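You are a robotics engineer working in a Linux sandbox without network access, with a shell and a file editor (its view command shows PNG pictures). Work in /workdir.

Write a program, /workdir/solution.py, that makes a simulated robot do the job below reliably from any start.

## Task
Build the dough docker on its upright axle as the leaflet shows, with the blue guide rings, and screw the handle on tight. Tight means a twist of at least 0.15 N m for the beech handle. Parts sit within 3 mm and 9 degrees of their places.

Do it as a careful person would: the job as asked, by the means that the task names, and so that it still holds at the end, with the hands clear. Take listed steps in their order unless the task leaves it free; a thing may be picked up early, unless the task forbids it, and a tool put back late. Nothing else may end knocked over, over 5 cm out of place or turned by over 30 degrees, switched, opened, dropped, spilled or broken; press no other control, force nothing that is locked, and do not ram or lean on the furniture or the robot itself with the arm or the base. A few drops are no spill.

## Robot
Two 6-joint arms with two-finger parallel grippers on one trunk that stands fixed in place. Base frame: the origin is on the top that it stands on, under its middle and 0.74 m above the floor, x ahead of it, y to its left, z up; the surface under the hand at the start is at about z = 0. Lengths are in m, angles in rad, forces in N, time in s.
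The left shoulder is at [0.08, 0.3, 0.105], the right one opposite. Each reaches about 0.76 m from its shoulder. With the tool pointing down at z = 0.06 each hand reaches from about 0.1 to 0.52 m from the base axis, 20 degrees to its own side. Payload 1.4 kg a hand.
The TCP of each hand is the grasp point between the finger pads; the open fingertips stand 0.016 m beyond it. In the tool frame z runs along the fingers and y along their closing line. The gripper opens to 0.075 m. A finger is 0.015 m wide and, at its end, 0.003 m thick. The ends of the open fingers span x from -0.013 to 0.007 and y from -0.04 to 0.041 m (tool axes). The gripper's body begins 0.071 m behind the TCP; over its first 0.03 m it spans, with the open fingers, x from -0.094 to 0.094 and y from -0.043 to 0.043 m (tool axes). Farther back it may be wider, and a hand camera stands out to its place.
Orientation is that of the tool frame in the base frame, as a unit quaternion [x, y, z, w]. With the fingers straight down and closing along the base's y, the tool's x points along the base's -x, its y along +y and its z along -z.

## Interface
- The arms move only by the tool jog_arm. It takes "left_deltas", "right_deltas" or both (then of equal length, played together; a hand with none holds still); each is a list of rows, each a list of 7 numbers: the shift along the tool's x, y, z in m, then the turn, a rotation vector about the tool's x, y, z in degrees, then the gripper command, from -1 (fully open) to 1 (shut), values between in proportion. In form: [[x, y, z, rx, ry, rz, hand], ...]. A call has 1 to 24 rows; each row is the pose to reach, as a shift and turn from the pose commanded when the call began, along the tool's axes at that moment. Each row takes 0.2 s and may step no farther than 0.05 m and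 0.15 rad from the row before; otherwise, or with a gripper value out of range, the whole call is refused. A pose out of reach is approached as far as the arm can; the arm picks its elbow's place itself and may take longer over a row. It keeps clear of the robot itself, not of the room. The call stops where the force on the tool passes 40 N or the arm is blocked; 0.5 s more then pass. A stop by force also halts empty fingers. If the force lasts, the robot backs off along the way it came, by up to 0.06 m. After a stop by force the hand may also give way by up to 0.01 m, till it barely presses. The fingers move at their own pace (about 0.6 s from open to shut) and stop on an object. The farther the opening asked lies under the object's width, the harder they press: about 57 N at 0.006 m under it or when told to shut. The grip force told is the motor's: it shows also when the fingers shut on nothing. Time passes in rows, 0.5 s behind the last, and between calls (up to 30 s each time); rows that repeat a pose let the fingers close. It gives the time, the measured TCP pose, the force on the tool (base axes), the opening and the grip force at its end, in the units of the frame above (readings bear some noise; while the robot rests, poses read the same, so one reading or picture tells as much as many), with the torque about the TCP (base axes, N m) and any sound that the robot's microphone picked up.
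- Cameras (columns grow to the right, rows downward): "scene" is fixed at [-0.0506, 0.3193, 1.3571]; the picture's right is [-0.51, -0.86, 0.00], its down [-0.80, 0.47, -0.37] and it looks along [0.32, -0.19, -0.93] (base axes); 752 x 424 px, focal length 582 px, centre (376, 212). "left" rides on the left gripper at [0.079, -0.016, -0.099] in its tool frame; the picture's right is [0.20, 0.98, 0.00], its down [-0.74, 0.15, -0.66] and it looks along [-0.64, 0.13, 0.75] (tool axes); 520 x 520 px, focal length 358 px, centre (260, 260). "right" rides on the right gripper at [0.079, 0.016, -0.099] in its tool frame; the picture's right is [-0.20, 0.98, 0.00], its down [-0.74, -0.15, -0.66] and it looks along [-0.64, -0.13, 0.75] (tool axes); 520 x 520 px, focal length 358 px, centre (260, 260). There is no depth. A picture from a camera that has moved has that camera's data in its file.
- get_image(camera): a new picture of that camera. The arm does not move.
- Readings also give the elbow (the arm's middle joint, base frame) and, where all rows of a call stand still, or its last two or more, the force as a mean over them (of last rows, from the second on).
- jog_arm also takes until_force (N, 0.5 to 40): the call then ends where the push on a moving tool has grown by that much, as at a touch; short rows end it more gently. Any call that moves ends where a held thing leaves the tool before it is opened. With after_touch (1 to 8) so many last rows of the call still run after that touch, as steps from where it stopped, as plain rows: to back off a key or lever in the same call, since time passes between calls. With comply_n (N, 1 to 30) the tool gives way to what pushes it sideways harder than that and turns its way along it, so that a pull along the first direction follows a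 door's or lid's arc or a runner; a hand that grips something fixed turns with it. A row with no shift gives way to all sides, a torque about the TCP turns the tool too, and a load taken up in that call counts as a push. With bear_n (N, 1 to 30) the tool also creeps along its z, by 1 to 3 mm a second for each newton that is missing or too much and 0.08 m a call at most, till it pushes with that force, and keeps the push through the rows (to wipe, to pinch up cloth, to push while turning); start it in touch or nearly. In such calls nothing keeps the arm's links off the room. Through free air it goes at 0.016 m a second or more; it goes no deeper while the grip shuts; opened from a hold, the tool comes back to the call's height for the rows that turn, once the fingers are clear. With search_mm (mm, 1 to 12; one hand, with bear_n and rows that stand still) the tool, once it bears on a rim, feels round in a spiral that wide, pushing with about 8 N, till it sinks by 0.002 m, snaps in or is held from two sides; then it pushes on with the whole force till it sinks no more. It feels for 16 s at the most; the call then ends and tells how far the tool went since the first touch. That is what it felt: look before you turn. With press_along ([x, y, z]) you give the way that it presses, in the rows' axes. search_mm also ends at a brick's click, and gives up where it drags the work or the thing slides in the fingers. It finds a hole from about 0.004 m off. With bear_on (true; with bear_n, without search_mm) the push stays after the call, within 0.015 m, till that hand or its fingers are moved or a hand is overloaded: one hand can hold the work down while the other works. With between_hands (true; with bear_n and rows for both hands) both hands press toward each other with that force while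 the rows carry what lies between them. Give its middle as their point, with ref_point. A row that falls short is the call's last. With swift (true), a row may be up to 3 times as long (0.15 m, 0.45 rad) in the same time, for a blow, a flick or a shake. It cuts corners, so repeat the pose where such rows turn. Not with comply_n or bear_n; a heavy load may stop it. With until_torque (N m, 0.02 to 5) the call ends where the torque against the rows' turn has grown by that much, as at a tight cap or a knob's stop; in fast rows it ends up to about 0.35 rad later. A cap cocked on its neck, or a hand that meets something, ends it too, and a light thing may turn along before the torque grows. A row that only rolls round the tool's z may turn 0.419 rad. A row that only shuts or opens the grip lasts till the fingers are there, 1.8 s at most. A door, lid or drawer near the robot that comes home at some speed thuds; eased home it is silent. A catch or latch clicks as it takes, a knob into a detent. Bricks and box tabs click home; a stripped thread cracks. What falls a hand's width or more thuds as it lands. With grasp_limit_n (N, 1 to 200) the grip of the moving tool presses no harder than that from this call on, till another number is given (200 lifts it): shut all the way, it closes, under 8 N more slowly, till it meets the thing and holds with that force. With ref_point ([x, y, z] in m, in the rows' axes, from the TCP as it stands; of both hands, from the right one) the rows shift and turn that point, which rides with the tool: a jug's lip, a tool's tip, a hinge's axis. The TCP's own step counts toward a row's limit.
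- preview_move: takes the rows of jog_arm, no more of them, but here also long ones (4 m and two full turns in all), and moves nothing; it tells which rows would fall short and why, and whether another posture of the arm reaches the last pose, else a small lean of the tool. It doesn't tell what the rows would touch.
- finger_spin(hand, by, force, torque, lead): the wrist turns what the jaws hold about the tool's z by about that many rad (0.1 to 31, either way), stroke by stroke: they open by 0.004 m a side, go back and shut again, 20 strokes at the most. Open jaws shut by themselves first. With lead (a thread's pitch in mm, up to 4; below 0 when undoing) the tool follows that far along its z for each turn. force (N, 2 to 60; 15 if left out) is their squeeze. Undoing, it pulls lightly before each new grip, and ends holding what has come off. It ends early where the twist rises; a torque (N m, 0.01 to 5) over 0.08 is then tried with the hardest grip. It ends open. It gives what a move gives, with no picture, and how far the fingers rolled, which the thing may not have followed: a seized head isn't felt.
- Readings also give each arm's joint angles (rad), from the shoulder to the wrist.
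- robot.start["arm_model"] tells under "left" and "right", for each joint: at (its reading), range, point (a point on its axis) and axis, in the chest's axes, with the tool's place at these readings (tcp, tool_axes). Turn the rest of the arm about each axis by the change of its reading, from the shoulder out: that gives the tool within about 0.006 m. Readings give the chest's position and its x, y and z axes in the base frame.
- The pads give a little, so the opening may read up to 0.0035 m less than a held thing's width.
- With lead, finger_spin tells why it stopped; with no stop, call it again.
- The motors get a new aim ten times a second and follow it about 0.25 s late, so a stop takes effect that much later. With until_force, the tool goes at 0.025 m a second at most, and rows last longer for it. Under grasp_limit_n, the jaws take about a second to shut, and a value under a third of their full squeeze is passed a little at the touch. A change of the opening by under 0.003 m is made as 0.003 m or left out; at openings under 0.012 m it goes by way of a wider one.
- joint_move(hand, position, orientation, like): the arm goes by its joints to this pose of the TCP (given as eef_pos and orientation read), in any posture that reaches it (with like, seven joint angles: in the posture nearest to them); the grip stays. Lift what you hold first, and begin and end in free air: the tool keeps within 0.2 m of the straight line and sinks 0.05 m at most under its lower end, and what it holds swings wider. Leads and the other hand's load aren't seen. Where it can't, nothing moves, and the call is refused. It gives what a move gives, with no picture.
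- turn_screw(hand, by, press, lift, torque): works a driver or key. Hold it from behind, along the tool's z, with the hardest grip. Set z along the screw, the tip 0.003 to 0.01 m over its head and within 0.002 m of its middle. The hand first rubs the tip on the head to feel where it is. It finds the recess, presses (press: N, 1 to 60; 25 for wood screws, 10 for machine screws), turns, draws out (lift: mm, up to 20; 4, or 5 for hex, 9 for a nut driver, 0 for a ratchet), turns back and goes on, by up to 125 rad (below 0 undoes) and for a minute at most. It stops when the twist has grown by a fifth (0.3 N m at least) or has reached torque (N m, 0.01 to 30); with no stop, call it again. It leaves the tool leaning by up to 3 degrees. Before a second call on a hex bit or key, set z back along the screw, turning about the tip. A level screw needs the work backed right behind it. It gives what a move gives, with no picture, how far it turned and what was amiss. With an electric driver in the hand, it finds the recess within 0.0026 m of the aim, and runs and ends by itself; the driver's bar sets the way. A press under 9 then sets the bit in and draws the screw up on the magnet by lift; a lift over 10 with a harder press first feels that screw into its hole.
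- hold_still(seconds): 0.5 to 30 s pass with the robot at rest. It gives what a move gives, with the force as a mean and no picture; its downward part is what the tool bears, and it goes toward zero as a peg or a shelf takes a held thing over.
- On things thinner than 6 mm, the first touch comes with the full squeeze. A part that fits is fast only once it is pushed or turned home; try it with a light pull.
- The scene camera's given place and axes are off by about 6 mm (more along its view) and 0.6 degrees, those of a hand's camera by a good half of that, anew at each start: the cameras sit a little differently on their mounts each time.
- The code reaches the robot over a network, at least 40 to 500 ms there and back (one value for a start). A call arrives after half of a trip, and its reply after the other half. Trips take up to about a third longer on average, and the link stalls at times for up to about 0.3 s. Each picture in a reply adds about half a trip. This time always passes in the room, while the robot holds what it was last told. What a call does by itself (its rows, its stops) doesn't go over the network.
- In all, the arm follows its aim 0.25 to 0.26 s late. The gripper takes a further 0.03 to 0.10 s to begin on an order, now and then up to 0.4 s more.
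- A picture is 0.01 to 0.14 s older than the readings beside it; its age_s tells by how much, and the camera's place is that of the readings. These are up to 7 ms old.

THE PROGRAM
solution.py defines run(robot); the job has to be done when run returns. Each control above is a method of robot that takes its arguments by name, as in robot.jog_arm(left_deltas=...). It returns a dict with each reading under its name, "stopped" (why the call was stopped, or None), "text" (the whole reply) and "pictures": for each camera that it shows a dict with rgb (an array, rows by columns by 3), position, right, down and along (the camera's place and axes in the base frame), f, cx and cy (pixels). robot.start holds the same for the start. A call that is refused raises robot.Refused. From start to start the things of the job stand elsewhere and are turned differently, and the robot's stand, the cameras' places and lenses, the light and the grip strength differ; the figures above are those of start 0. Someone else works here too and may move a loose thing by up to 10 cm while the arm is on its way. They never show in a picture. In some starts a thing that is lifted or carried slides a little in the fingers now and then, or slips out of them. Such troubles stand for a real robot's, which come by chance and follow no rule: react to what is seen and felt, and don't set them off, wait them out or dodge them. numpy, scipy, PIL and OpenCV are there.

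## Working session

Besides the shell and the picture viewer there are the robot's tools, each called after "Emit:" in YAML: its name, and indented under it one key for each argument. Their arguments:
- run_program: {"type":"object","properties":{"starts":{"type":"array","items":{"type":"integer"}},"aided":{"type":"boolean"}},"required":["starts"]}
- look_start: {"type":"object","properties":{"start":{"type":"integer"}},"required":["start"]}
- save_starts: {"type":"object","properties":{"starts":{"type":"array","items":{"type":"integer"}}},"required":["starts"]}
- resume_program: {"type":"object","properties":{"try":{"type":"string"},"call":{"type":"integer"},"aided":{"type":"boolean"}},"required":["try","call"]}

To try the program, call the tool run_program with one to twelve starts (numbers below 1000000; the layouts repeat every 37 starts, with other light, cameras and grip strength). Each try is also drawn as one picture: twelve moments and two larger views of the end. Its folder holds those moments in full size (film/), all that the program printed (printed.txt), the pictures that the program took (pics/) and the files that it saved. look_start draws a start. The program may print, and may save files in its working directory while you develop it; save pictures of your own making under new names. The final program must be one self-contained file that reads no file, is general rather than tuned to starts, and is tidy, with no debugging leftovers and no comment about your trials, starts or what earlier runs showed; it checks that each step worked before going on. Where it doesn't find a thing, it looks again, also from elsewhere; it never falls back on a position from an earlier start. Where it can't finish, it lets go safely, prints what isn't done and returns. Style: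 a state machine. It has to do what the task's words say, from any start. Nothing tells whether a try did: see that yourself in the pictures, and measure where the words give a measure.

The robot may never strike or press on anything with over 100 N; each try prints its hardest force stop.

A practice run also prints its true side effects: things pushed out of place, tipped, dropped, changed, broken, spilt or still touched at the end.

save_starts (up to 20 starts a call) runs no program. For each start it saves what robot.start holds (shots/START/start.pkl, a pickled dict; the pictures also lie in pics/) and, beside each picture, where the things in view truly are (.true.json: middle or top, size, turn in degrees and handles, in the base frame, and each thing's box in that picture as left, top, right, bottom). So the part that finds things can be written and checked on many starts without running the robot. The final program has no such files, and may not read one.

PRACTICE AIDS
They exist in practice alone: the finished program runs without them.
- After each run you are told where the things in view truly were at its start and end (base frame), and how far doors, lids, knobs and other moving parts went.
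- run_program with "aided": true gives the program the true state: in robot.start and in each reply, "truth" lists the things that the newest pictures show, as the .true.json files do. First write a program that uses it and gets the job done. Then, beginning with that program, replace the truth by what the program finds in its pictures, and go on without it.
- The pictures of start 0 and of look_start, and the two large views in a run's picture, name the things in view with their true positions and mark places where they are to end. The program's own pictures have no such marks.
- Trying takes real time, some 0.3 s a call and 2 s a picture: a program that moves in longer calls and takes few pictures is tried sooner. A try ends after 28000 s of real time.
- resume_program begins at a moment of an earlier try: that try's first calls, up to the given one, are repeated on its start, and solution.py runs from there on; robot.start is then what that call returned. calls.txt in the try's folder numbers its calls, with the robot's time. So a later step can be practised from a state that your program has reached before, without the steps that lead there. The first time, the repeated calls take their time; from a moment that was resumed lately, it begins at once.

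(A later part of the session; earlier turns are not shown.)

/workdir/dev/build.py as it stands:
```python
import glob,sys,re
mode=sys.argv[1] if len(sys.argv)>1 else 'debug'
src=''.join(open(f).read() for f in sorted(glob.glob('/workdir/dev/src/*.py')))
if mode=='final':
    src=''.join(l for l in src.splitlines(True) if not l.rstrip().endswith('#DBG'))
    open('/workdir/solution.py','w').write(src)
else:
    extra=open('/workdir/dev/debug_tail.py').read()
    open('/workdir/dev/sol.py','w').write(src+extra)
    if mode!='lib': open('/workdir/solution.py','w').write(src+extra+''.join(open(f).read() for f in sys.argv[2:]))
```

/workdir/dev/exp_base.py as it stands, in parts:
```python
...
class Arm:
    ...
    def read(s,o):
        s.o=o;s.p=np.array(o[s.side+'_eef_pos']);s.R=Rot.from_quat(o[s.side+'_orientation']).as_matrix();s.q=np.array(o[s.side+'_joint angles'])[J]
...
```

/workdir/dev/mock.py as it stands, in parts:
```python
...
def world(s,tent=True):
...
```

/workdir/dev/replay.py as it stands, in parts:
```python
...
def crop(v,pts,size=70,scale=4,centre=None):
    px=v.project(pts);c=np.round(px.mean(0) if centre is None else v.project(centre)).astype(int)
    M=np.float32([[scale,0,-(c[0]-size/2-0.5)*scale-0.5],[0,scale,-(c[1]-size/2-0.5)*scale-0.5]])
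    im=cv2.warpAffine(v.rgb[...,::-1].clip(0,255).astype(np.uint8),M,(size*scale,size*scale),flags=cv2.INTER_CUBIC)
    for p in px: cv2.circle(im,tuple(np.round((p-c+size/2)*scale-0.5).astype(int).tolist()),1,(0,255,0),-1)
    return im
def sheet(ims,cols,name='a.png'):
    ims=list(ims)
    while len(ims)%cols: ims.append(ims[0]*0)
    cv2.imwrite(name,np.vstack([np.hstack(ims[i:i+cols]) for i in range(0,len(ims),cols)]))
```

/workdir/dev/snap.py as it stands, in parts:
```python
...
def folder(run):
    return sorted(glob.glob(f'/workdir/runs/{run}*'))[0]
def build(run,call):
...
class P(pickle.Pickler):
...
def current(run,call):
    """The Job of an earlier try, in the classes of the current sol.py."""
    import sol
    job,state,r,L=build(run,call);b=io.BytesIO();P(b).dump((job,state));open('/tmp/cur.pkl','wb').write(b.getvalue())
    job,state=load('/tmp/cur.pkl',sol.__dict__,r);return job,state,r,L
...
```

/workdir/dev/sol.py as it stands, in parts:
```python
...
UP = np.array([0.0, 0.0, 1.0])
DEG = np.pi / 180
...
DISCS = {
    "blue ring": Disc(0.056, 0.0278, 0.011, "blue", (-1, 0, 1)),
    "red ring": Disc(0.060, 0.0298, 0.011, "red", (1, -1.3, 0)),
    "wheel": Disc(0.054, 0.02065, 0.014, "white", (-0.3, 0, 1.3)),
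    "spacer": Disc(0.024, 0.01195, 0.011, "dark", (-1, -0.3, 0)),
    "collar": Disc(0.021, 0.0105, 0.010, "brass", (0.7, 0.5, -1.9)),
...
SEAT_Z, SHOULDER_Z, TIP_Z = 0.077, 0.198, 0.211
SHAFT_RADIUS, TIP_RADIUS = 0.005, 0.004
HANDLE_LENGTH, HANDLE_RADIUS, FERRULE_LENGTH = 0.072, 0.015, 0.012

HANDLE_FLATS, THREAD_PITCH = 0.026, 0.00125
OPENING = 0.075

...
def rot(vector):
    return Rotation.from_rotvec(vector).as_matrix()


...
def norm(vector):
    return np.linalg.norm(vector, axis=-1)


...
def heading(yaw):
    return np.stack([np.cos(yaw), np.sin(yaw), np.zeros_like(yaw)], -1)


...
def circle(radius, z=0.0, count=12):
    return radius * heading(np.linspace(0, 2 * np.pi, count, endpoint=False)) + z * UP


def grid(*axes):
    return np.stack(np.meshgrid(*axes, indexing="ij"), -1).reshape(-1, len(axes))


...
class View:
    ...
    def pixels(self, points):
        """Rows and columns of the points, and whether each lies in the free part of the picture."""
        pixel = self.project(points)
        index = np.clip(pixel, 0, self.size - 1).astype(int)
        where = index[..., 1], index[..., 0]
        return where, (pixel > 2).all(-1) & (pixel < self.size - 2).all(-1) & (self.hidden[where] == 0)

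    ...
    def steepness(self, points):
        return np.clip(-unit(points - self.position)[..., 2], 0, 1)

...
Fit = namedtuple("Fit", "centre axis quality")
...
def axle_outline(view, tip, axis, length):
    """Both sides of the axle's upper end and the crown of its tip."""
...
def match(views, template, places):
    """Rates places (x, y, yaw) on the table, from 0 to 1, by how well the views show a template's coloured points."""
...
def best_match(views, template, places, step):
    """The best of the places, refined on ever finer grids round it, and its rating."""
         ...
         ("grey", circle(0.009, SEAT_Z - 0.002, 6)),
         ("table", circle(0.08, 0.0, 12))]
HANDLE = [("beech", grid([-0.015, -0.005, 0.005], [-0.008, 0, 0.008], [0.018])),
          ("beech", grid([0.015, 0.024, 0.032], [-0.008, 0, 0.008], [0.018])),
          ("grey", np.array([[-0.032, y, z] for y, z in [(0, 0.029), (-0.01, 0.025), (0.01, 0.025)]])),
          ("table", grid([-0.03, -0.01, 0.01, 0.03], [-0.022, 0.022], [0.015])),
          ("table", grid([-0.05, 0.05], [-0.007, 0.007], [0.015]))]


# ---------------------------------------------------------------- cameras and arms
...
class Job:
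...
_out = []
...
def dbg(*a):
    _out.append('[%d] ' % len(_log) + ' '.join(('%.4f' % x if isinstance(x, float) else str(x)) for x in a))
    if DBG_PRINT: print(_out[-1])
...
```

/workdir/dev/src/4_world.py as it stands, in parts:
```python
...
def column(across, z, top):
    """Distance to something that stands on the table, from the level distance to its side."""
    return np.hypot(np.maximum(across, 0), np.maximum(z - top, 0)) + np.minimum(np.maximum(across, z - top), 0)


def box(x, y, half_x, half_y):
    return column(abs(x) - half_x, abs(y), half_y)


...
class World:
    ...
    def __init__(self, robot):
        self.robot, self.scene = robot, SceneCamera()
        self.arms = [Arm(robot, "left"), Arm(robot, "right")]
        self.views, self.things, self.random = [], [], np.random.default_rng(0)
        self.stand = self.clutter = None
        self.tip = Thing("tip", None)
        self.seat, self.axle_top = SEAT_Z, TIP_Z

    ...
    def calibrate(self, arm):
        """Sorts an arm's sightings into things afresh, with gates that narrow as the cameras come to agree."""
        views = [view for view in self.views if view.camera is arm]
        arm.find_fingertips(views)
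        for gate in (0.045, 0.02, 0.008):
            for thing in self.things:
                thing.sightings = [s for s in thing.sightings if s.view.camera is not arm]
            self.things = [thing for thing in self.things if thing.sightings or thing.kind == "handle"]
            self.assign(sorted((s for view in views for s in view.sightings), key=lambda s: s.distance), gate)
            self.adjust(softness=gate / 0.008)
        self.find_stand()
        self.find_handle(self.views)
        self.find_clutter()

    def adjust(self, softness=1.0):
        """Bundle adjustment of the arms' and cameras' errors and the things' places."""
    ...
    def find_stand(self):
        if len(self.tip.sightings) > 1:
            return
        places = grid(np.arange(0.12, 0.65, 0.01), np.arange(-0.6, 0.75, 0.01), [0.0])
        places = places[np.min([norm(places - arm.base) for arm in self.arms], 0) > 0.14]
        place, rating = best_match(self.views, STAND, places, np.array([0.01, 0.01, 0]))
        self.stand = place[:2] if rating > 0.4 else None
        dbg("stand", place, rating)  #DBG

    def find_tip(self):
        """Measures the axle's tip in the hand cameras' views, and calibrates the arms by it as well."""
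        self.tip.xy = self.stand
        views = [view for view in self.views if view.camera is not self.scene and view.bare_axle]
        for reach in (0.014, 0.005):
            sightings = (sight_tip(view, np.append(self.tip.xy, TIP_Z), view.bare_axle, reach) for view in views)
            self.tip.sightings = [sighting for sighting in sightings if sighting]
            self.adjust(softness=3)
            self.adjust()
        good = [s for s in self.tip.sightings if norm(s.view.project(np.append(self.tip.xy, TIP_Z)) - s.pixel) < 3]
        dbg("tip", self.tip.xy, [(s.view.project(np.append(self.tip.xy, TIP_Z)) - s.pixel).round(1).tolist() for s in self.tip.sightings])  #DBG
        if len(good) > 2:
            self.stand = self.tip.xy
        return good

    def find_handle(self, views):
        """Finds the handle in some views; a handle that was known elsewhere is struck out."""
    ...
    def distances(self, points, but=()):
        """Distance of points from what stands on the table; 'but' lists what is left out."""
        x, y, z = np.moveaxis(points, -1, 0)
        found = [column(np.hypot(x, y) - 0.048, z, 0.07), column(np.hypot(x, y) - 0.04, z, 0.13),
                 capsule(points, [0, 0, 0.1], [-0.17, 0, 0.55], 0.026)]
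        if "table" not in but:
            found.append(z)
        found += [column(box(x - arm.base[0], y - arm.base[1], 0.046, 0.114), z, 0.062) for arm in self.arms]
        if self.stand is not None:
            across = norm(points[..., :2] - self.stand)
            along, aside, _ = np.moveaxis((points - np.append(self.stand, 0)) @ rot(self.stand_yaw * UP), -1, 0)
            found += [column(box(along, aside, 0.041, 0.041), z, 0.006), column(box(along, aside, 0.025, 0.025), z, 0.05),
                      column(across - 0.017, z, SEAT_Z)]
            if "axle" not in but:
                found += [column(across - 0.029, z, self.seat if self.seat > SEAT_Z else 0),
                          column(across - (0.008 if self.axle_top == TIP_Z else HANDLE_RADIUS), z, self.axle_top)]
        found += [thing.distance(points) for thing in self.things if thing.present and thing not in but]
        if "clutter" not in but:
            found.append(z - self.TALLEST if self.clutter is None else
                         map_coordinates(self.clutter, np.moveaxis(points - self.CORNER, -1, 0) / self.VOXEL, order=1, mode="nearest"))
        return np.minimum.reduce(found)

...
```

```bash
cd /workdir && ls runs && ls runs/016*start5* && df -h /workdir | tail -1 && for d in runs/016*; do echo "== $d"; grep -E "TROUBLE|CRASH" $d/out.txt | head -4; tail -1 $d/out.txt; done
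```

```text
002_start1
004_start0
005_start0
006_start0
006_start37
006_start74
007_start0
008_start0
009_start0
010_start0
011_start0
012_start0
013_start0
014_start0
015_start0
016_start1
016_start10
016_start15
016_start2
016_start21
016_start24
016_start28
016_start3
016_start32
016_start36
016_start5
016_start7
017_start0
018_start0
018_start1
calls.txt
film
film.png
log.pkl
out.txt
pics
printed.txt
solution.py
/dev/vda        252G  3.3G   78G   5% /
== runs/016_start1
[558] cpu 19.4462
== runs/016_start10
[43] TROUBLE the axle's tip is not to be seen
[60] TROUBLE the axle's tip is not to be seen
[77] TROUBLE the axle's tip is not to be seen
[94] TROUBLE the axle's tip is not to be seen
[163] cpu 46.1948
== runs/016_start15
[187] TROUBLE the jaws missed the wheel
[192] TROUBLE the left arm has no free way
[216] TROUBLE the left arm has no free way
[306] TROUBLE no spacer is to be found
[315] cpu 29.0795
== runs/016_start2
[49] TROUBLE the jaws missed the blue ring
[65] TROUBLE the jaws missed the blue ring
[81] TROUBLE the jaws missed the blue ring
[97] TROUBLE the jaws missed the blue ring
[216] cpu 97.0774
== runs/016_start21
[314] TROUBLE the jaws missed the wheel
[353] TROUBLE the jaws missed the wheel
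[354] TROUBLE no wheel is to be found
[355] TROUBLE no wheel is to be found
[360] cpu 27.7598
== runs/016_start24
[274] TROUBLE no spacer is to be found
[276] TROUBLE no spacer is to be found
[277] TROUBLE no spacer is to be found
[278] TROUBLE no spacer is to be found
[283] cpu 26.2462
== runs/016_start28
[566] cpu 26.7882
== runs/016_start3
[126] TROUBLE the jaws missed the wheel
[192] TROUBLE the left arm has no free way
[192] TROUBLE the left arm has no free way
[192] TROUBLE the left arm has no free way
[192] cpu 12.7440
== runs/016_start32
[51] TROUBLE the left arm has no free way
[201] TROUBLE the jaws missed the wheel
[204] TROUBLE the left arm fell short
[205] TROUBLE the left arm fell short
[211] cpu 11.3088
== runs/016_start36
[352] TROUBLE the left arm cannot reach
[352] TROUBLE the left arm has no free way
[352] TROUBLE the left arm has no free way
[352] TROUBLE the left arm has no free way
[352] cpu 16.2942
== runs/016_start5
[35] TROUBLE the axle's tip is not to be seen
[44] TROUBLE the axle's tip is not to be seen
[53] TROUBLE the axle's tip is not to be seen
[62] TROUBLE the axle's tip is not to be seen
[100] cpu 68.0347
== runs/016_start7
[236] TROUBLE the right arm has no free way
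[236] TROUBLE the right arm has no free way
[236] TROUBLE the right arm has no free way
[236] TROUBLE the right arm has no free way
[236] cpu 21.4215
```

View /workdir/start0/pics/000_scene.png

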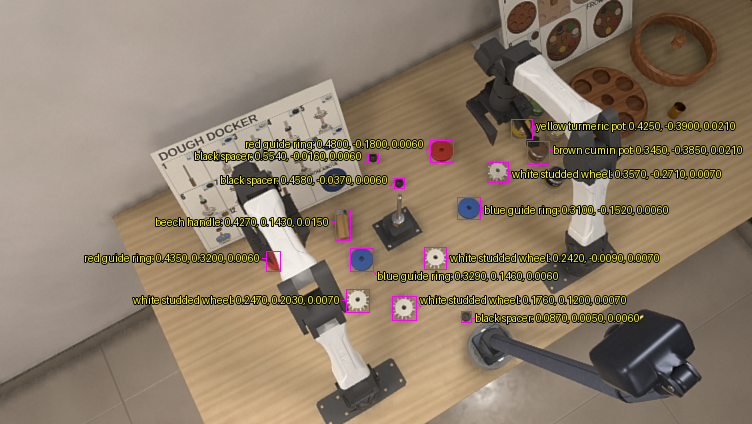

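```bash
cd /workdir/dev && python - <<'E'
import re
s=open('src/4_world.py').read()
s=s.replace("self.stand = self.clutter = None","self.stand = self.clutter = self.leaflet = None\n        self.stand_yaw = 0.0")
open('src/4_world.py','w').write(s)
E
python build.py lib && cat > t33.py <<'E'
import snap,sol,sys,pickle
from sol import *
from replay import sheet
job,state,r,L=snap.current(sys.argv[1],5)
w=job.world;ims=[]
print(len(w.views),w.stand)
for v in w.views[1:9]:
    im=v.rgb[...,::-1].astype(np.uint8);m=np.dstack([v.colours['white'],v.colours['table'],v.colours['grey']])
    im=cv2.resize(im,(380,380) if v.camera is not w.scene else (380,380));m=cv2.resize(m,(380,380))
    ims+=[im,m]
sheet(ims,4)
E
rm -f a.png; python t33.py 016_start24
```

```text
11 [0.3454 0.4403]
```

View /workdir/dev/a.png

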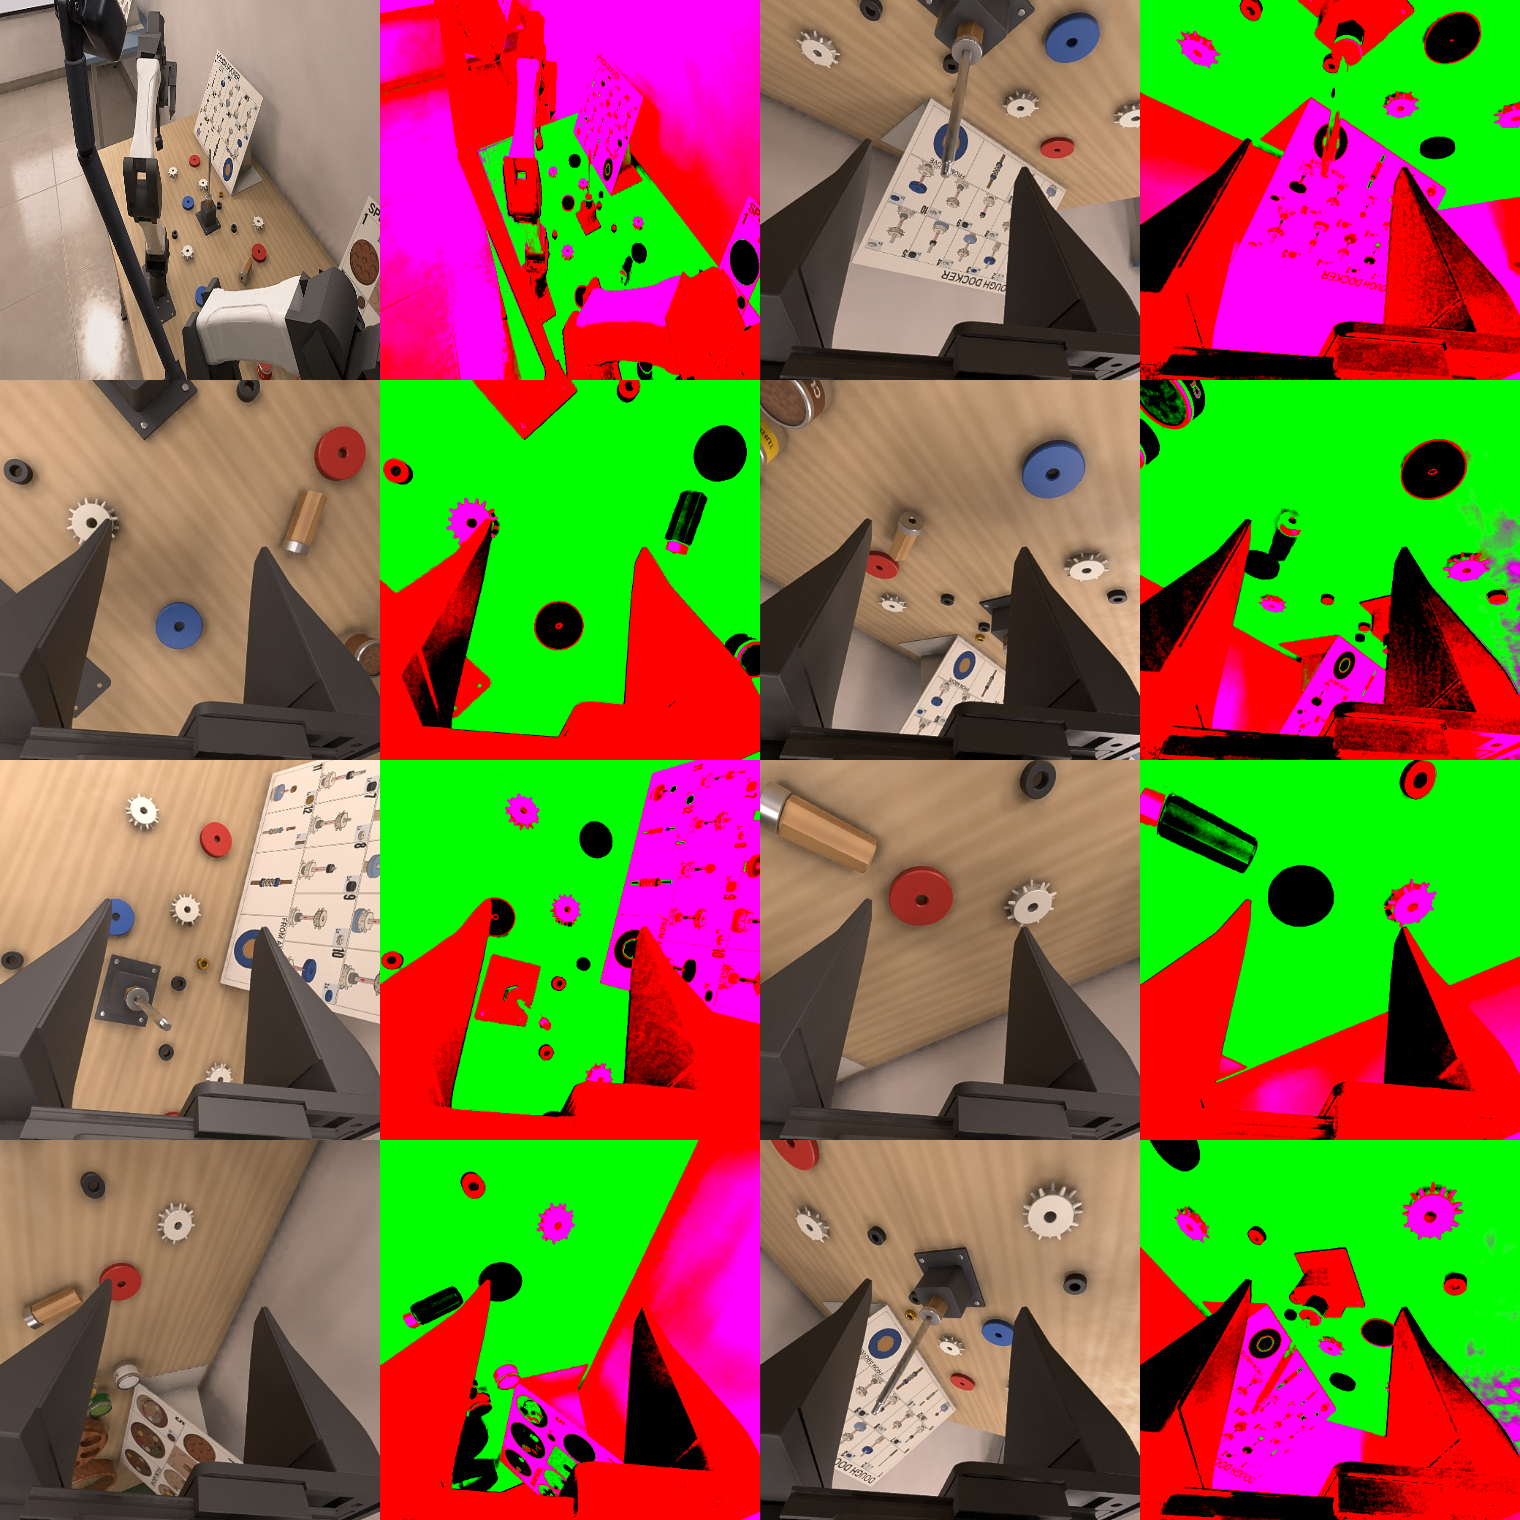

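```bash
cd /workdir/dev && cat > mkstates.py <<'E'
# stores the worlds of earlier tries after their survey, slimmed, for offline work
import snap,sys,glob,pickle,io,os
os.makedirs('/workdir/dev/states',exist_ok=True)
for d in sorted(glob.glob('/workdir/runs/'+sys.argv[1])):
    n=os.path.basename(d)
    job,state,r,L=snap.build(n,int(sys.argv[2]))
    snap.P(open(f'/workdir/dev/states/{n}_{sys.argv[2]}.pkl','wb')).dump((job,state));print(n,state,r.i,len(job.world.views),flush=True)
E
sed -i "s#return sorted(glob.glob(f'/workdir/runs/{run}\*'))\[0\]#return (glob.glob(f'/workdir/runs/{run}') or sorted(glob.glob(f'/workdir/runs/{run}*')))[0]#" snap.py && grep -n "def folder" -A1 snap.py && time python mkstates.py '016*' 8; du -sh states
```

```text
17:def folder(run):
18-    return (glob.glob(f'/workdir/runs/{run}') or sorted(glob.glob(f'/workdir/runs/{run}*')))[0]
016_start1 CHOOSE 33 11
016_start10 CHOOSE 26 11
016_start15 CHOOSE 31 11
016_start2 CHOOSE 37 11
016_start21 CHOOSE 34 11
016_start24 CHOOSE 31 11
016_start28 CHOOSE 30 11
016_start3 CHOOSE 27 11
016_start32 CHOOSE 31 11
016_start36 CHOOSE 30 11
016_start5 CHOOSE 28 11
016_start7 CHOOSE 32 11
483M	states
real	1m11.614s
user	1m19.530s
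sys	0m3.042s
```

```bash
cd /workdir/dev && python - <<'E'
s=open('src/1_base.py').read()
s=s.replace("""HANDLE_LENGTH, HANDLE_RADIUS, FERRULE_LENGTH = 0.072, 0.015, 0.012

HANDLE_FLATS, THREAD_PITCH = 0.026, 0.00125
""","""HANDLE_LENGTH, HANDLE_RADIUS, HANDLE_FLATS, FERRULE_LENGTH = 0.072, 0.015, 0.026, 0.012
LEAFLET_WIDTH, LEAFLET_HEIGHT, LEAFLET_SLOPE = 0.42, 0.265, 0.364
""")
open('src/1_base.py','w').write(s)
s=open('src/2_vision.py').read()
s=s.replace('''         ("table", circle(0.08, 0.0, 12))]
''','''         ("table", circle(0.08, 0.0, 12))]
SQUARE = np.array([point for point in grid(*[np.linspace(-1, 1, 7)] * 2, [0.0]) if abs(point).max() == 1])
PLATE = [("grey", 0.044 * SQUARE + 0.005 * UP), ("table", 0.056 * SQUARE)]
LEAFLET = [("white", grid([0.003], np.linspace(-0.2, 0.2, 11), [0.006])),
           ("table", grid([-0.008], np.linspace(-0.2, 0.2, 11), [0.0])),
           ("white", np.array([[LEAFLET_SLOPE * z, y, z] for y in (-0.2, 0.2) for z in (0.02, 0.05, 0.1, 0.2)])),
           ("table", grid([0.0, 0.008], [-0.223, 0.223], [0.0]))]
''')
open('src/2_vision.py','w').write(s)
s=open('src/4_world.py').read()
s=s.replace('''        self.stand = place[:2] if rating > 0.4 else None
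        dbg("stand", place, rating)  #DBG
''','''        self.stand = place[:2] if rating > 0.4 else None
        dbg("stand", place, rating)  #DBG
        if self.stand is not None:
            places = place + grid([0], [0], np.arange(-45, 45, 5) * DEG)
            self.stand_yaw = best_match(self.views, PLATE, places, np.array([0.003, 0.003, 5 * DEG]))[0][2]

    def find_leaflet(self):
        """Finds the foot of the leaflet, whose face leans back and so leaves room over the parts before it."""
        places = grid(np.arange(0.1, 0.8, 0.01), np.arange(-0.7, 0.9, 0.01), [0.0])
        places = places[norm(places[:, :2] - self.stand) < 0.4]
        places = places[match(self.views, [("white", circle(0.012, 0.004, 6)), ("table", circle(0.012, 0, 6))], places) > 0.4]
        if len(places):
            places = (places[:, None] + grid([0], [0], np.arange(-90, 90, 7.5) * DEG)).reshape(-1, 3)
            place, rating = best_match(self.views, LEAFLET, places, np.array([0.012, 0.012, 4 * DEG]))
            self.leaflet = place if rating > 0.7 else None
            dbg("leaflet", place * [1, 1, 1 / DEG], rating)  #DBG
''')
open('src/4_world.py','w').write(s)
E
python build.py lib && cat > st.py <<'E'
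import snap,sol,glob,pickle,time,os
from sol import *
LAY=pickle.load(open('/workdir/dev/layouts.pkl','rb'))
class R: Refused=ValueError
def load(path):
    r=R();n=os.path.basename(path).rsplit('_',1)[0];s=int(n.split('start')[1])
    r.start=pickle.load(open(f'/workdir/shots/{s%37}/start.pkl','rb'))
    job,state=snap.load(path,sol.__dict__,r);fresh=Job(r)
    for old,new in [(job,fresh),(job.world,fresh.world),(job.planner,fresh.planner),*zip(job.world.arms,fresh.world.arms)]:
        for k,v in new.__dict__.items(): old.__dict__.setdefault(k,v)
    return s,job
def each(pattern='*'):
    for p in sorted(glob.glob('/workdir/dev/states/'+pattern)): yield load(p)
E
cat > t34.py <<'E'
from st import *
sol.DBG_PRINT=False
for s,job in each():
    w=job.world;t0=time.time();w.find_stand();w.find_leaflet();t=time.time()-t0
    lf=[x for x in LAY[s%37] if x['name']=='dough docker leaflet'];tr=None
    if lf:
        y=(lf[0]['yaw']+90)*DEG;tr=np.array([*(np.array(lf[0]['centre'])-0.0965*heading(y))[:2],y/DEG])
    p=np.append(w.stand,w.stand_yaw)[None]
    prof=[match(w.views,[("table",h*SQUARE+0.004*UP)],p)[0].round(2) for h in np.arange(0.040,0.058,0.002)]
    print(s,f'{t:.1f}s',round(w.stand_yaw/DEG,1),sol._out[-1],tr,prof)
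E
python t34.py
```

```text
10 0.7s 33.8 [0] leaflet [ 0.5409  0.2493 -0.32  ] 0.9888 [0.5375 0.25   0.    ] [np.float64(0.47), np.float64(0.48), np.float64(0.51), np.float64(0.6), np.float64(0.72), np.float64(0.74), np.float64(0.76), np.float64(0.79), np.float64(0.79)]
15 0.6s -1.2 [0] leaflet [ 0.4911  0.6577 -0.04  ] 0.9659 [0.4795 0.657  0.    ] [np.float64(0.26), np.float64(0.25), np.float64(0.27), np.float64(0.36), np.float64(0.5), np.float64(0.57), np.float64(0.7), np.float64(0.75), np.float64(0.76)]
1 0.7s 12.2 [0] leaflet [0.5266 0.1865 4.54  ] 0.9399 [0.5149 0.1906 5.    ] [np.float64(0.24), np.float64(0.31), np.float64(0.39), np.float64(0.48), np.float64(0.56), np.float64(0.63), np.float64(0.74), np.float64(0.81), np.float64(0.84)]
21 0.6s -12.8 [0] leaflet [0.5386 0.6117 1.04  ] 0.9557 [0.5375 0.6    0.    ] [np.float64(0.24), np.float64(0.32), np.float64(0.36), np.float64(0.47), np.float64(0.59), np.float64(0.69), np.float64(0.77), np.float64(0.81), np.float64(0.85)]
24 0.8s -0.2 [0] leaflet [ 0.5095  0.7017 -0.24  ] 0.9524 [ 0.5115  0.6867 -1.    ] [np.float64(0.26), np.float64(0.27), np.float64(0.27), np.float64(0.39), np.float64(0.55), np.float64(0.61), np.float64(0.63), np.float64(0.69), np.float64(0.83)]
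28 0.7s -1.7 [0] leaflet [ 0.5329  0.3489 -0.12  ] 0.9525 [0.5375 0.35   0.    ] [np.float64(0.34), np.float64(0.35), np.float64(0.37), np.float64(0.49), np.float64(0.62), np.float64(0.73), np.float64(0.85), np.float64(0.93), np.float64(0.98)]
2 0.6s -36.1 [0] leaflet [0.4386 0.6017 0.1867] 0.9764 [0.4375 0.6    0.    ] [np.float64(0.5), np.float64(0.55), np.float64(0.58), np.float64(0.67), np.float64(0.71), np.float64(0.78), np.float64(0.88), np.float64(0.9), np.float64(0.88)]
32 0.6s -33.4 [0] leaflet [ 0.2847  0.2683 44.84  ] 0.9727 [ 0.2738  0.2738 45.    ] [np.float64(0.33), np.float64(0.44), np.float64(0.51), np.float64(0.6), np.float64(0.68), np.float64(0.78), np.float64(0.82), np.float64(0.84), np.float64(0.85)]
36 0.7s -0.3 [0] leaflet [0.5568 0.6489 0.5477] 1.0009 [0.5375 0.65   0.    ] [np.float64(0.3), np.float64(0.31), np.float64(0.38), np.float64(0.56), np.float64(0.71), np.float64(0.77), np.float64(0.79), np.float64(0.85), np.float64(0.93)]
3 0.7s -1.1 [0] leaflet [0.5405 0.25   0.5333] 0.9880 [0.5375 0.25   0.    ] [np.float64(0.3), np.float64(0.3), np.float64(0.3), np.float64(0.41), np.float64(0.57), np.float64(0.74), np.float64(0.83), np.float64(0.93), np.float64(0.96)]
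5 0.6s 33.6 [0] leaflet [ 0.3803  0.1848 45.    ] 0.9131 [ 0.3578  0.1878 45.    ] [np.float64(0.34), np.float64(0.42), np.float64(0.52), np.float64(0.62), np.float64(0.76), np.float64(0.85), np.float64(0.87), np.float64(0.87), np.float64(0.89)]
7 0.6s -0.0 [0] leaflet [0.5352 0.2628 0.84  ] 0.9775 [0.5285 0.2623 1.    ] [np.float64(0.34), np.float64(0.34), np.float64(0.36), np.float64(0.44), np.float64(0.51), np.float64(0.71), np.float64(0.87), np.float64(0.98), np.float64(0.99)]
```

```bash
cd /workdir/dev && cat > t35.py <<'E'
from st import *
from replay import sheet
ims=[]
for s,job in each():
    w=job.world;w.find_stand();n=250
    pts=grid(np.linspace(0.1,-0.1,n),np.linspace(0.1,-0.1,n),[0.004])+np.append(w.stand,0);num=0;den=1e-6
    for v in w.views:
        where,free=v.pixels(pts);wt=free*v.steepness(pts)**6*(0.2 if v.camera is w.scene else 1);num=num+v.rgb[where]*wt[:,None];den=den+wt
    im=(num/den[:,None]).reshape(n,n,3)[...,::-1].astype(np.uint8).copy()
    for p in (0.048*SQUARE)@rot(w.stand_yaw*UP).T: cv2.circle(im,(int((0.1-p[1])/0.2*n),int((0.1-p[0])/0.2*n)),1,(0,255,0),-1)
    ax=[t for t in LAY[s%37] if 'axle' in t['name']]
    cv2.putText(im,f"{s} {ax and ax[0]['yaw']}",(5,20),0,0.6,(0,0,255),2);ims.append(im)
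sheet(ims,4)
E
rm -f a.png; python t35.py
```

```text
(no output)
```

View /workdir/dev/a.png

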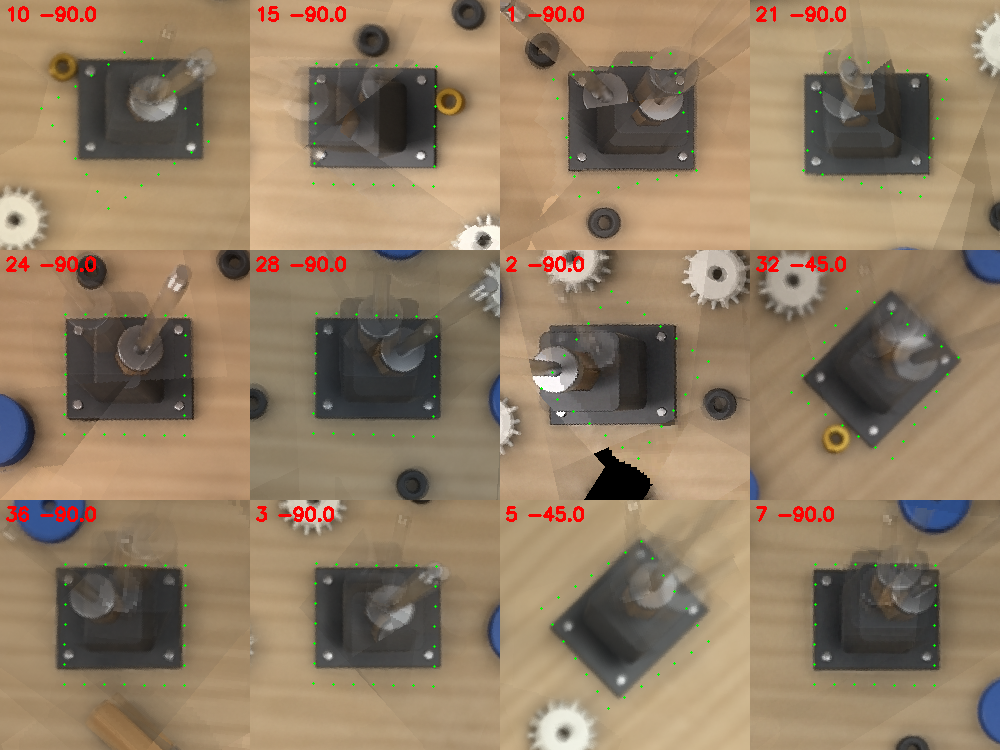

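```bash
cd /workdir/dev && python - <<'E'
s=open('src/2_vision.py').read()
s=s.replace('''PLATE = [("grey", 0.044 * SQUARE + 0.005 * UP), ("table", 0.056 * SQUARE)]''','''PLATE = [("grey", SQUARE * [0.038, 0.048, 0] + 0.004 * UP), ("table", SQUARE * [0.043, 0.053, 0] + 0.003 * UP)]''')
open('src/2_vision.py','w').write(s)
s=open('src/4_world.py').read()
s=s.replace('''        self.stand = place[:2] if rating > 0.4 else None
        dbg("stand", place, rating)  #DBG
        if self.stand is not None:
            places = place + grid([0], [0], np.arange(-45, 45, 5) * DEG)
            self.stand_yaw = best_match(self.views, PLATE, places, np.array([0.003, 0.003, 5 * DEG]))[0][2]
''','''        dbg("stand", place, rating)  #DBG
        if rating > 0.4:
            places = place + grid(*[np.arange(-0.02, 0.021, 0.004)] * 2, np.arange(-90, 90, 6) * DEG)
            place, rating = best_match(self.views, PLATE, places, np.array([0.004, 0.004, 6 * DEG]))
            self.stand, self.stand_yaw = place[:2], place[2]
            dbg("plate", place * [1, 1, 1 / DEG], rating)  #DBG
''')
open('src/4_world.py','w').write(s)
E
python build.py lib; sed -i 's/(0.048\*SQUARE)/(SQUARE*[0.04,0.05,0])/' t35.py; rm -f a.png; python t35.py; cat > t34.py <<'E'
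from st import *
for s,job in each():
    w=job.world;t0=time.time();w.find_stand();t=time.time()-t0
    ch=[t for t in w.things if t.present and t.kind in DISCS and len(t.sightings)>2]
    T=[t for t in LAY[s%37]];pairs=[]
    for c in ch:
        b=min(T,key=lambda t:norm(np.array(t['centre'][:2])-c.xy))
        if norm(np.array(b['centre'][:2])-c.xy)<0.025: pairs.append((b['centre'][:2],c.xy))
    A,B=np.array(pairs).transpose(1,0,2);M=np.linalg.lstsq(np.c_[A,np.ones(len(A))],B,rcond=None)[0]
    ax=[t for t in T if 'axle' in t['name']][0];e=np.append(ax['centre'][:2],1)@M
    print(s,f'{t:.1f}s',sol._out[-1],'err mm',((w.stand-e)*1e3).round(1))
E
python t34.py
```

```text
10 0.6s [0] plate [0.3556 0.0274 0.24  ] 0.8911 err mm [-0.6 -0.1]
15 0.6s [0] plate [0.3135 0.4317 0.16  ] 0.7899 err mm [-0.4  0.1]
1 0.5s [0] plate [ 0.3647  0.0276 -0.72  ] 0.8135 err mm [ 0.4 -0.7]
21 0.5s [0] plate [ 0.3508  0.3856 -0.2509] 0.8762 err mm [-0.2 -0.6]
24 0.6s [0] plate [0.3498 0.4372 0.3   ] 0.8259 err mm [-0.4  0.1]
28 0.6s [0] plate [ 0.3496  0.1289 -0.36  ] 0.9099 err mm [ 0.1 -0.3]
2 0.6s [0] plate [0.2555 0.3815 0.48  ] 0.8674 err mm [-0.4 -0.2]
32 0.6s [0] plate [ 0.3114 -0.0179 44.84  ] 0.9121 err mm [-0.7  0. ]
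36 0.6s [0] plate [ 0.3722  0.4294 -0.64  ] 0.8432 err mm [0.2 0.5]
3 0.6s [0] plate [0.3582 0.0273 0.28  ] 0.9203 err mm [-0.4 -0.2]
5 0.6s [0] plate [ 0.388  -0.0875 44.44  ] 0.8961 err mm [-0.6 -0.4]
7 0.6s [0] plate [ 0.3597  0.0311 -0.96  ] 0.9022 err mm [-0.9 -0. ]
```

View /workdir/dev/a.png

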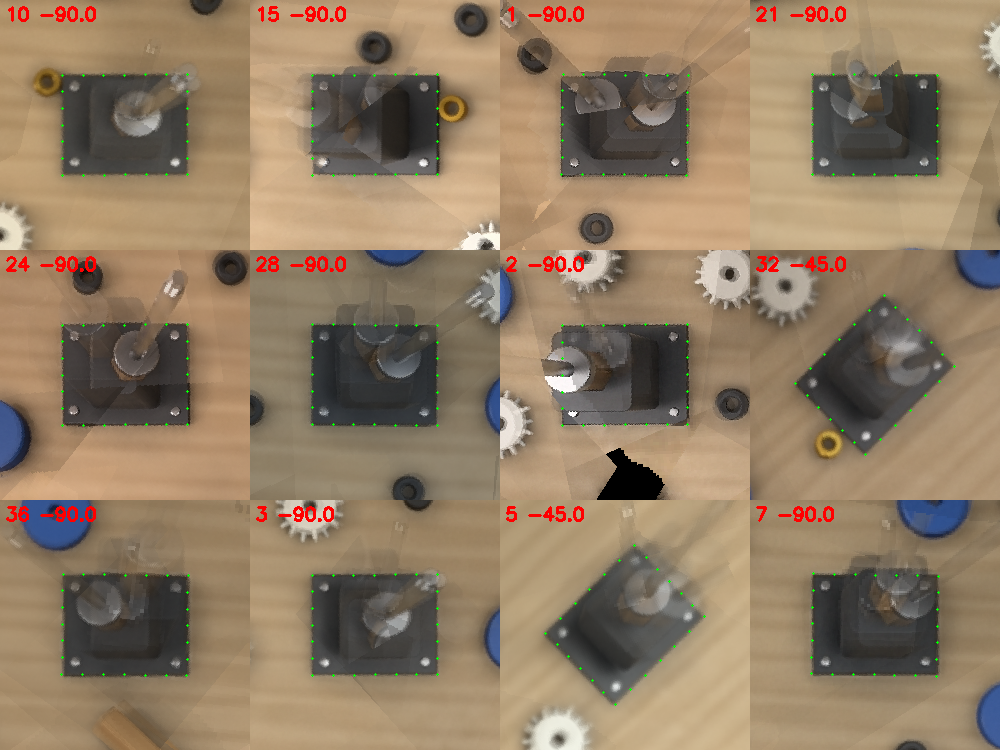

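```bash
cd /workdir/dev && cat > t36.py <<'E'
from st import *
from replay import sheet,crop
ims=[]
for s,job in each('016_start2*'):
    w=job.world;w.find_stand();o=np.append(w.stand,0)
    sq=np.array([p for p in grid(*[np.linspace(-1,1,11)]*2,[0.0]) if abs(p).max()==1])
    pts=np.vstack([sq*[0.025,0.03,0]+z*UP for z in (0.004,0.05)]+[circle(0.015,0.05),circle(0.014,SEAT_Z)])@rot(w.stand_yaw*UP).T+o
    vs=[v for v in w.views if v.camera is not w.scene and v.pixels(pts)[1].mean()>0.9]
    for v in sorted(vs,key=lambda v:norm(v.position-o))[:2]:
        v.rgb=(v.rgb/255.)**0.6*255;ims.append(crop(v,pts,130,3))
sheet(ims,4)
E
rm -f a.png; python t36.py; time python mkstates.py '016*' 40
```

```text
016_start1 CHOOSE 41 15
choose: the axle's tip is not to be seen
016_start10 RECOVER 42 19
016_start15 MOUNT 49 16
pick: the jaws missed the blue ring
016_start2 RECOVER 48 13
016_start21 CHOOSE 50 19
016_start24 MOUNT 51 17
016_start28 MOUNT 51 17
016_start3 MOUNT 47 17
016_start32 MOUNT 50 17
016_start36 MOUNT 51 17
choose: the axle's tip is not to be seen
choose: the axle's tip is not to be seen
016_start5 RECOVER 43 17
016_start7 CHOOSE 40 15
real	1m52.569s
user	2m23.413s
sys	0m3.453s
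```

View /workdir/dev/a.png

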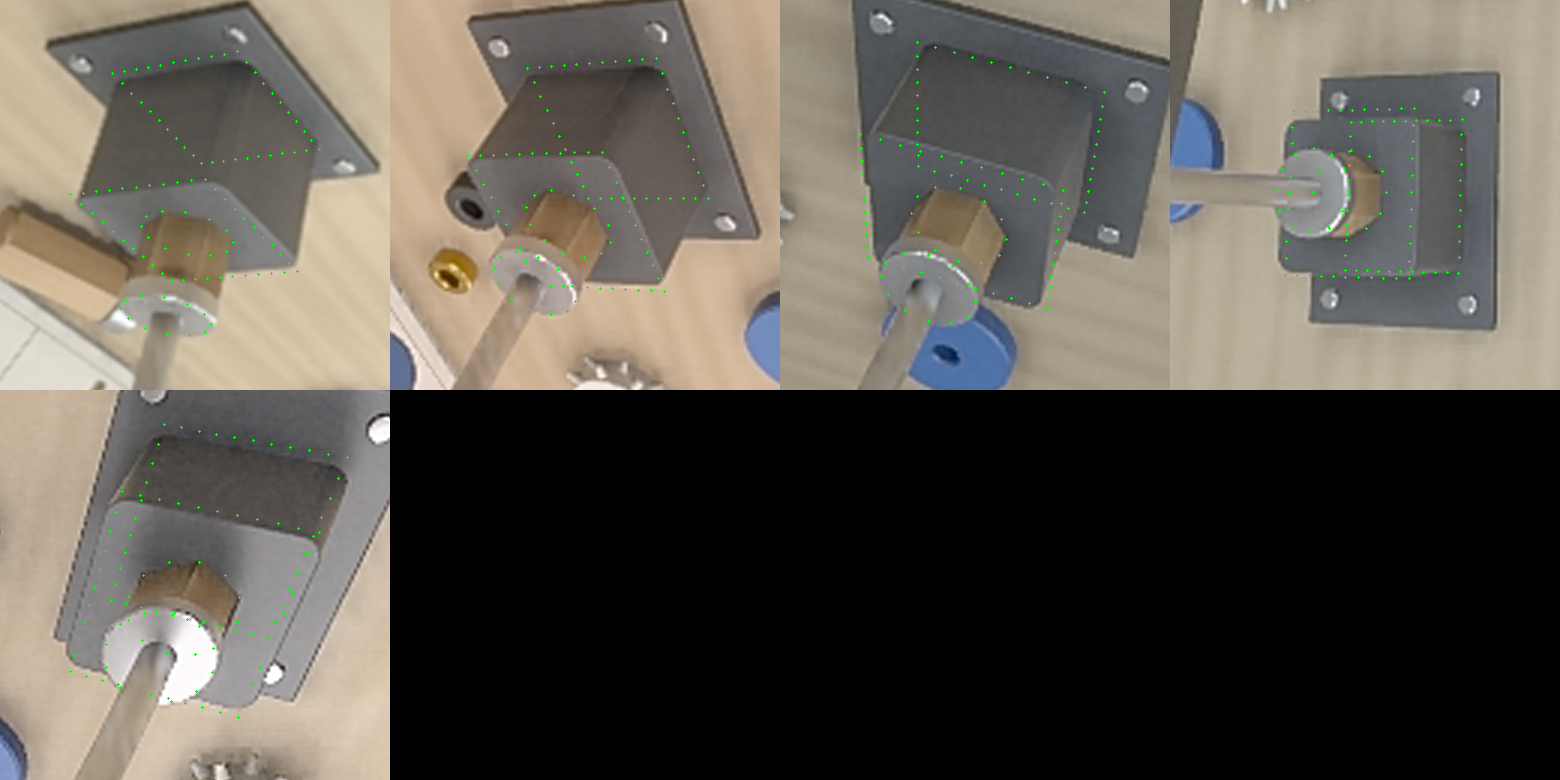

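```bash
cd /workdir/dev && python - <<'E'
s=open('src/4_world.py').read()
old=s[s.index("        if self.stand is not None:\n            across = norm(points"):s.index('            if "axle" not in but:')]
new='''        if self.leaflet is not None:
            back, along, _ = np.moveaxis((points - self.leaflet * [1, 1, 0]) @ rot(self.leaflet[2] * UP), -1, 0)
            face = (abs(back - LEAFLET_SLOPE * LEAFLET_HEIGHT) + LEAFLET_SLOPE * (z - LEAFLET_HEIGHT)) / np.hypot(1, LEAFLET_SLOPE)
            found.append(column(column(face, abs(along), LEAFLET_WIDTH / 2 + 0.005), z, LEAFLET_HEIGHT) - 0.002)
        if self.stand is not None:
            across = norm(points[..., :2] - self.stand)
            along, aside, _ = np.moveaxis((points - np.append(self.stand, 0)) @ rot(self.stand_yaw * UP), -1, 0)
            found += [column(box(along, aside, 0.04, 0.05), z, 0.005), column(box(along, aside, 0.021, 0.024) - 0.004, z, 0.05),
                      column(across - 0.016, z, SEAT_Z)]
'''
s=s.replace(old,new)
s=s.replace('''        self.find_stand()
        self.find_handle(self.views)
''','''        self.find_stand()
        if self.stand is not None:
            self.find_leaflet()
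        self.find_handle(self.views)
''')
open('src/4_world.py','w').write(s)
E
python build.py lib; ls states; cat > t37.py <<'E'
from st import *
from replay import sheet,crop
import sys
ims=[]
for s,job in each('*_40.pkl'):
    w=job.world;w.tip.sightings=[];w.adjust();w.find_stand();good=w.find_tip()
    vs=[v for v in w.views if v.camera is not w.scene and v.bare_axle];tip=np.append(w.tip.xy,TIP_Z)
    print(s,len(vs),len(good),((w.tip.xy-w.stand)*1e3).round(1),sol._out[-1][4:])
    print('    ',[(round(float(v.pixels(axle_outline(v,tip,UP,v.bare_axle)[0])[1].mean()),2),round(getattr(v,'dbg_fit',Fit(0,0,0)).quality,2)) for v in vs])
E
python t37.py
```

```text
016_start10_40.pkl
016_start10_8.pkl
016_start15_40.pkl
016_start15_8.pkl
016_start1_40.pkl
016_start1_8.pkl
016_start21_40.pkl
016_start21_8.pkl
016_start24_40.pkl
016_start24_8.pkl
016_start28_40.pkl
016_start28_8.pkl
016_start2_40.pkl
016_start2_8.pkl
016_start32_40.pkl
016_start32_8.pkl
016_start36_40.pkl
016_start36_8.pkl
016_start3_40.pkl
016_start3_8.pkl
016_start5_40.pkl
016_start5_8.pkl
016_start7_40.pkl
016_start7_8.pkl
10 17 3 [0. 0.] tip [0.3557 0.0279] [[-0.1, 0.2], [-0.2, -0.1], [0.3, -0.0]]
     [(0.0, 0), (0.0, 0), (1.0, 0.57), (0.0, 0), (1.0, 0.73), (0.0, 0), (0.0, 0), (0.76, 0), (0.0, 0), (0.86, 0), (1.0, 0.86), (1.0, 0.95), (1.0, 0.95), (0.36, 0), (0.43, 0), (0.0, 0), (0.77, 0)]
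15 14 4 [0. 0.] tip [0.3129 0.4308] [[0.2, 0.1], [-0.2, -0.2], [0.1, -0.2], [0.0, 0.3]]
     [(0.0, 0), (0.22, 0), (0.0, 0), (0.59, 0), (0.0, 0), (0.0, 0), (1.0, 0.96), (0.0, 0), (0.0, 0), (0.99, 0.95), (1.0, 0.77), (1.0, 0.81), (0.0, 0), (0.0, 0)]
1 13 6 [0. 0.] tip [0.367  0.0283] [[0.1, 0.3], [-1.0, 0.8], [-0.4, 0.2], [0.1, 0.0], [1.1, -0.1], [-0.9, 0.4]]
     [(0.0, 0), (1.0, 0.99), (0.0, 0), (1.0, 0.97), (0.0, 0), (0.0, 0), (1.0, 0.97), (0.0, 0), (0.0, 0), (0.85, 0), (0.91, 0.96), (1.0, 0.95), (1.0, 0.97)]
21 17 3 [0. 0.] tip [0.348  0.3842] [[-1.0, 0.1], [1.4, -1.1], [-0.5, -0.2]]
     [(0.0, 0), (0.0, 0), (0.0, 0), (0.97, 0.9), (0.0, 0), (0.2, 0), (0.0, 0), (0.0, 0), (0.0, 0), (0.82, 0), (0.69, 0), (1.0, 0.78), (1.0, 0.82), (0.12, 0), (0.15, 0), (0.0, 0), (0.53, 0)]
24 15 4 [0. 0.] tip [0.35   0.4353] [[0.2, 0.0], [0.0, 0.1], [-0.0, -0.5], [-0.1, 0.5]]
     [(1.0, 0.78), (0.0, 0), (0.0, 0), (1.0, 0.8), (0.0, 0), (0.0, 0), (1.0, 0.7), (0.0, 0), (0.05, 0), (0.74, 0), (0.82, 0), (1.0, 0.88), (1.0, 0.78), (0.0, 0), (0.0, 0)]
28 15 5 [0. 0.] tip [0.3533 0.1289] [[-0.1, -0.3], [0.2, -0.1], [-0.0, 0.9], [0.6, -0.0], [-0.3, -0.7]]
     [(0.26, 0), (0.0, 0), (0.0, 0), (0.18, 0), (0.0, 0), (1.0, 0.89), (0.0, 0), (0.0, 0), (0.0, 0), (0.91, 0.93), (0.96, 0.99), (1.0, 1.0), (1.0, 0.99), (0.0, 0), (0.0, 0)]
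2 11 0 [0. 0.] tip [0.2554 0.3818] []
     [(0.0, 0), (0.0, 0), (0.04, 0), (0.0, 0), (0.0, 0), (0.0, 0), (0.34, 0), (0.0, 0), (0.0, 0), (0.0, 0), (0.0, 0)]
32 15 4 [0. 0.] tip [ 0.3121 -0.0161] [[1.0, 1.1], [-0.1, 0.0], [0.4, 0.2], [-0.9, 0.5]]
     [(1.0, 0.88), (0.0, 0), (0.0, 0), (0.0, 0), (0.0, 0), (1.0, 0.92), (0.57, 0), (0.0, 0), (0.0, 0), (0.88, 0), (0.84, 0), (1.0, 0.93), (1.0, 0.84), (0.0, 0), (0.0, 0)]
36 15 5 [0. 0.] tip [0.3713 0.4275] [[-0.5, 1.3], [-0.1, 2.6], [-0.6, 0.6], [-0.5, 0.0], [0.5, -0.1], [1.8, -4.6]]
     [(0.26, 0), (1.0, 0.85), (0.0, 0), (0.0, 0), (1.0, 0.76), (0.0, 0), (0.0, 0), (0.0, 0), (0.0, 0), (0.93, 0.77), (0.92, 0.84), (1.0, 0.86), (1.0, 0.78), (0.0, 0), (0.0, 0)]
3 15 6 [0. 0.] tip [0.3575 0.03  ] [[0.1, 0.1], [0.5, -0.2], [-0.0, -1.1], [1.1, 1.9], [0.5, -0.0], [-0.2, 0.9]]
     [(0.0, 0), (0.0, 0), (1.0, 0.91), (0.0, 0), (1.0, 0.89), (0.0, 0), (0.07, 0), (0.0, 0), (0.0, 0), (0.93, 0.8), (0.91, 0.91), (1.0, 0.96), (1.0, 0.97), (0.0, 0), (0.0, 0)]
5 15 0 [-2.7  2.6] tip [ 0.383  -0.0862] []
     [(0.46, 0), (0.0, 0), (0.0, 0), (0.0, 0), (0.0, 0), (0.19, 0), (0.03, 0), (0.0, 0), (1.0, 0.59), (1.0, 0.68), (1.0, 0.73), (0.88, 0.93), (1.0, 0.72), (1.0, 0.72), (0.88, 0.87)]
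7 13 5 [0. 0.] tip [0.3594 0.0312] [[1.6, 1.4], [-0.1, 0.1], [0.0, 0.3], [-0.2, 0.0], [0.3, -0.1]]
     [(0.65, 0), (0.0, 0), (0.0, 0), (0.0, 0), (0.0, 0), (1.0, 0.86), (0.0, 0), (0.0, 0), (0.0, 0), (1.0, 0.85), (0.96, 0.96), (1.0, 0.88), (1.0, 0.95)]
```

```bash
cd /workdir/dev && cat > t38.py <<'E'
from st import *
from replay import sheet,crop
import sys
ims=[]
for pat in sys.argv[1:]:
  for s,job in each(pat):
    w=job.world;w.tip.sightings=[];w.adjust();w.find_stand();good=w.find_tip()
    tip=np.append(w.tip.xy,TIP_Z)
    for v in w.views:
        if hasattr(v,'dbg_fit') and v.pixels(axle_outline(v,tip,UP,0.04)[0])[1].mean()>0.7:
            f=v.dbg_fit;pts=axle_outline(v,f.centre,f.axis,0.06)[0];im=crop(v,pts,100,3,centre=f.centre-0.012*UP)
            cv2.putText(im,f'{s} {f.quality:.2f}',(5,20),0,0.6,(0,0,255),2);ims.append(im)
sheet(ims[:15],5)
E
rm -f a.png; python t38.py 016_start5_40.pkl 016_start10_40.pkl
```

```text
(no output)
```

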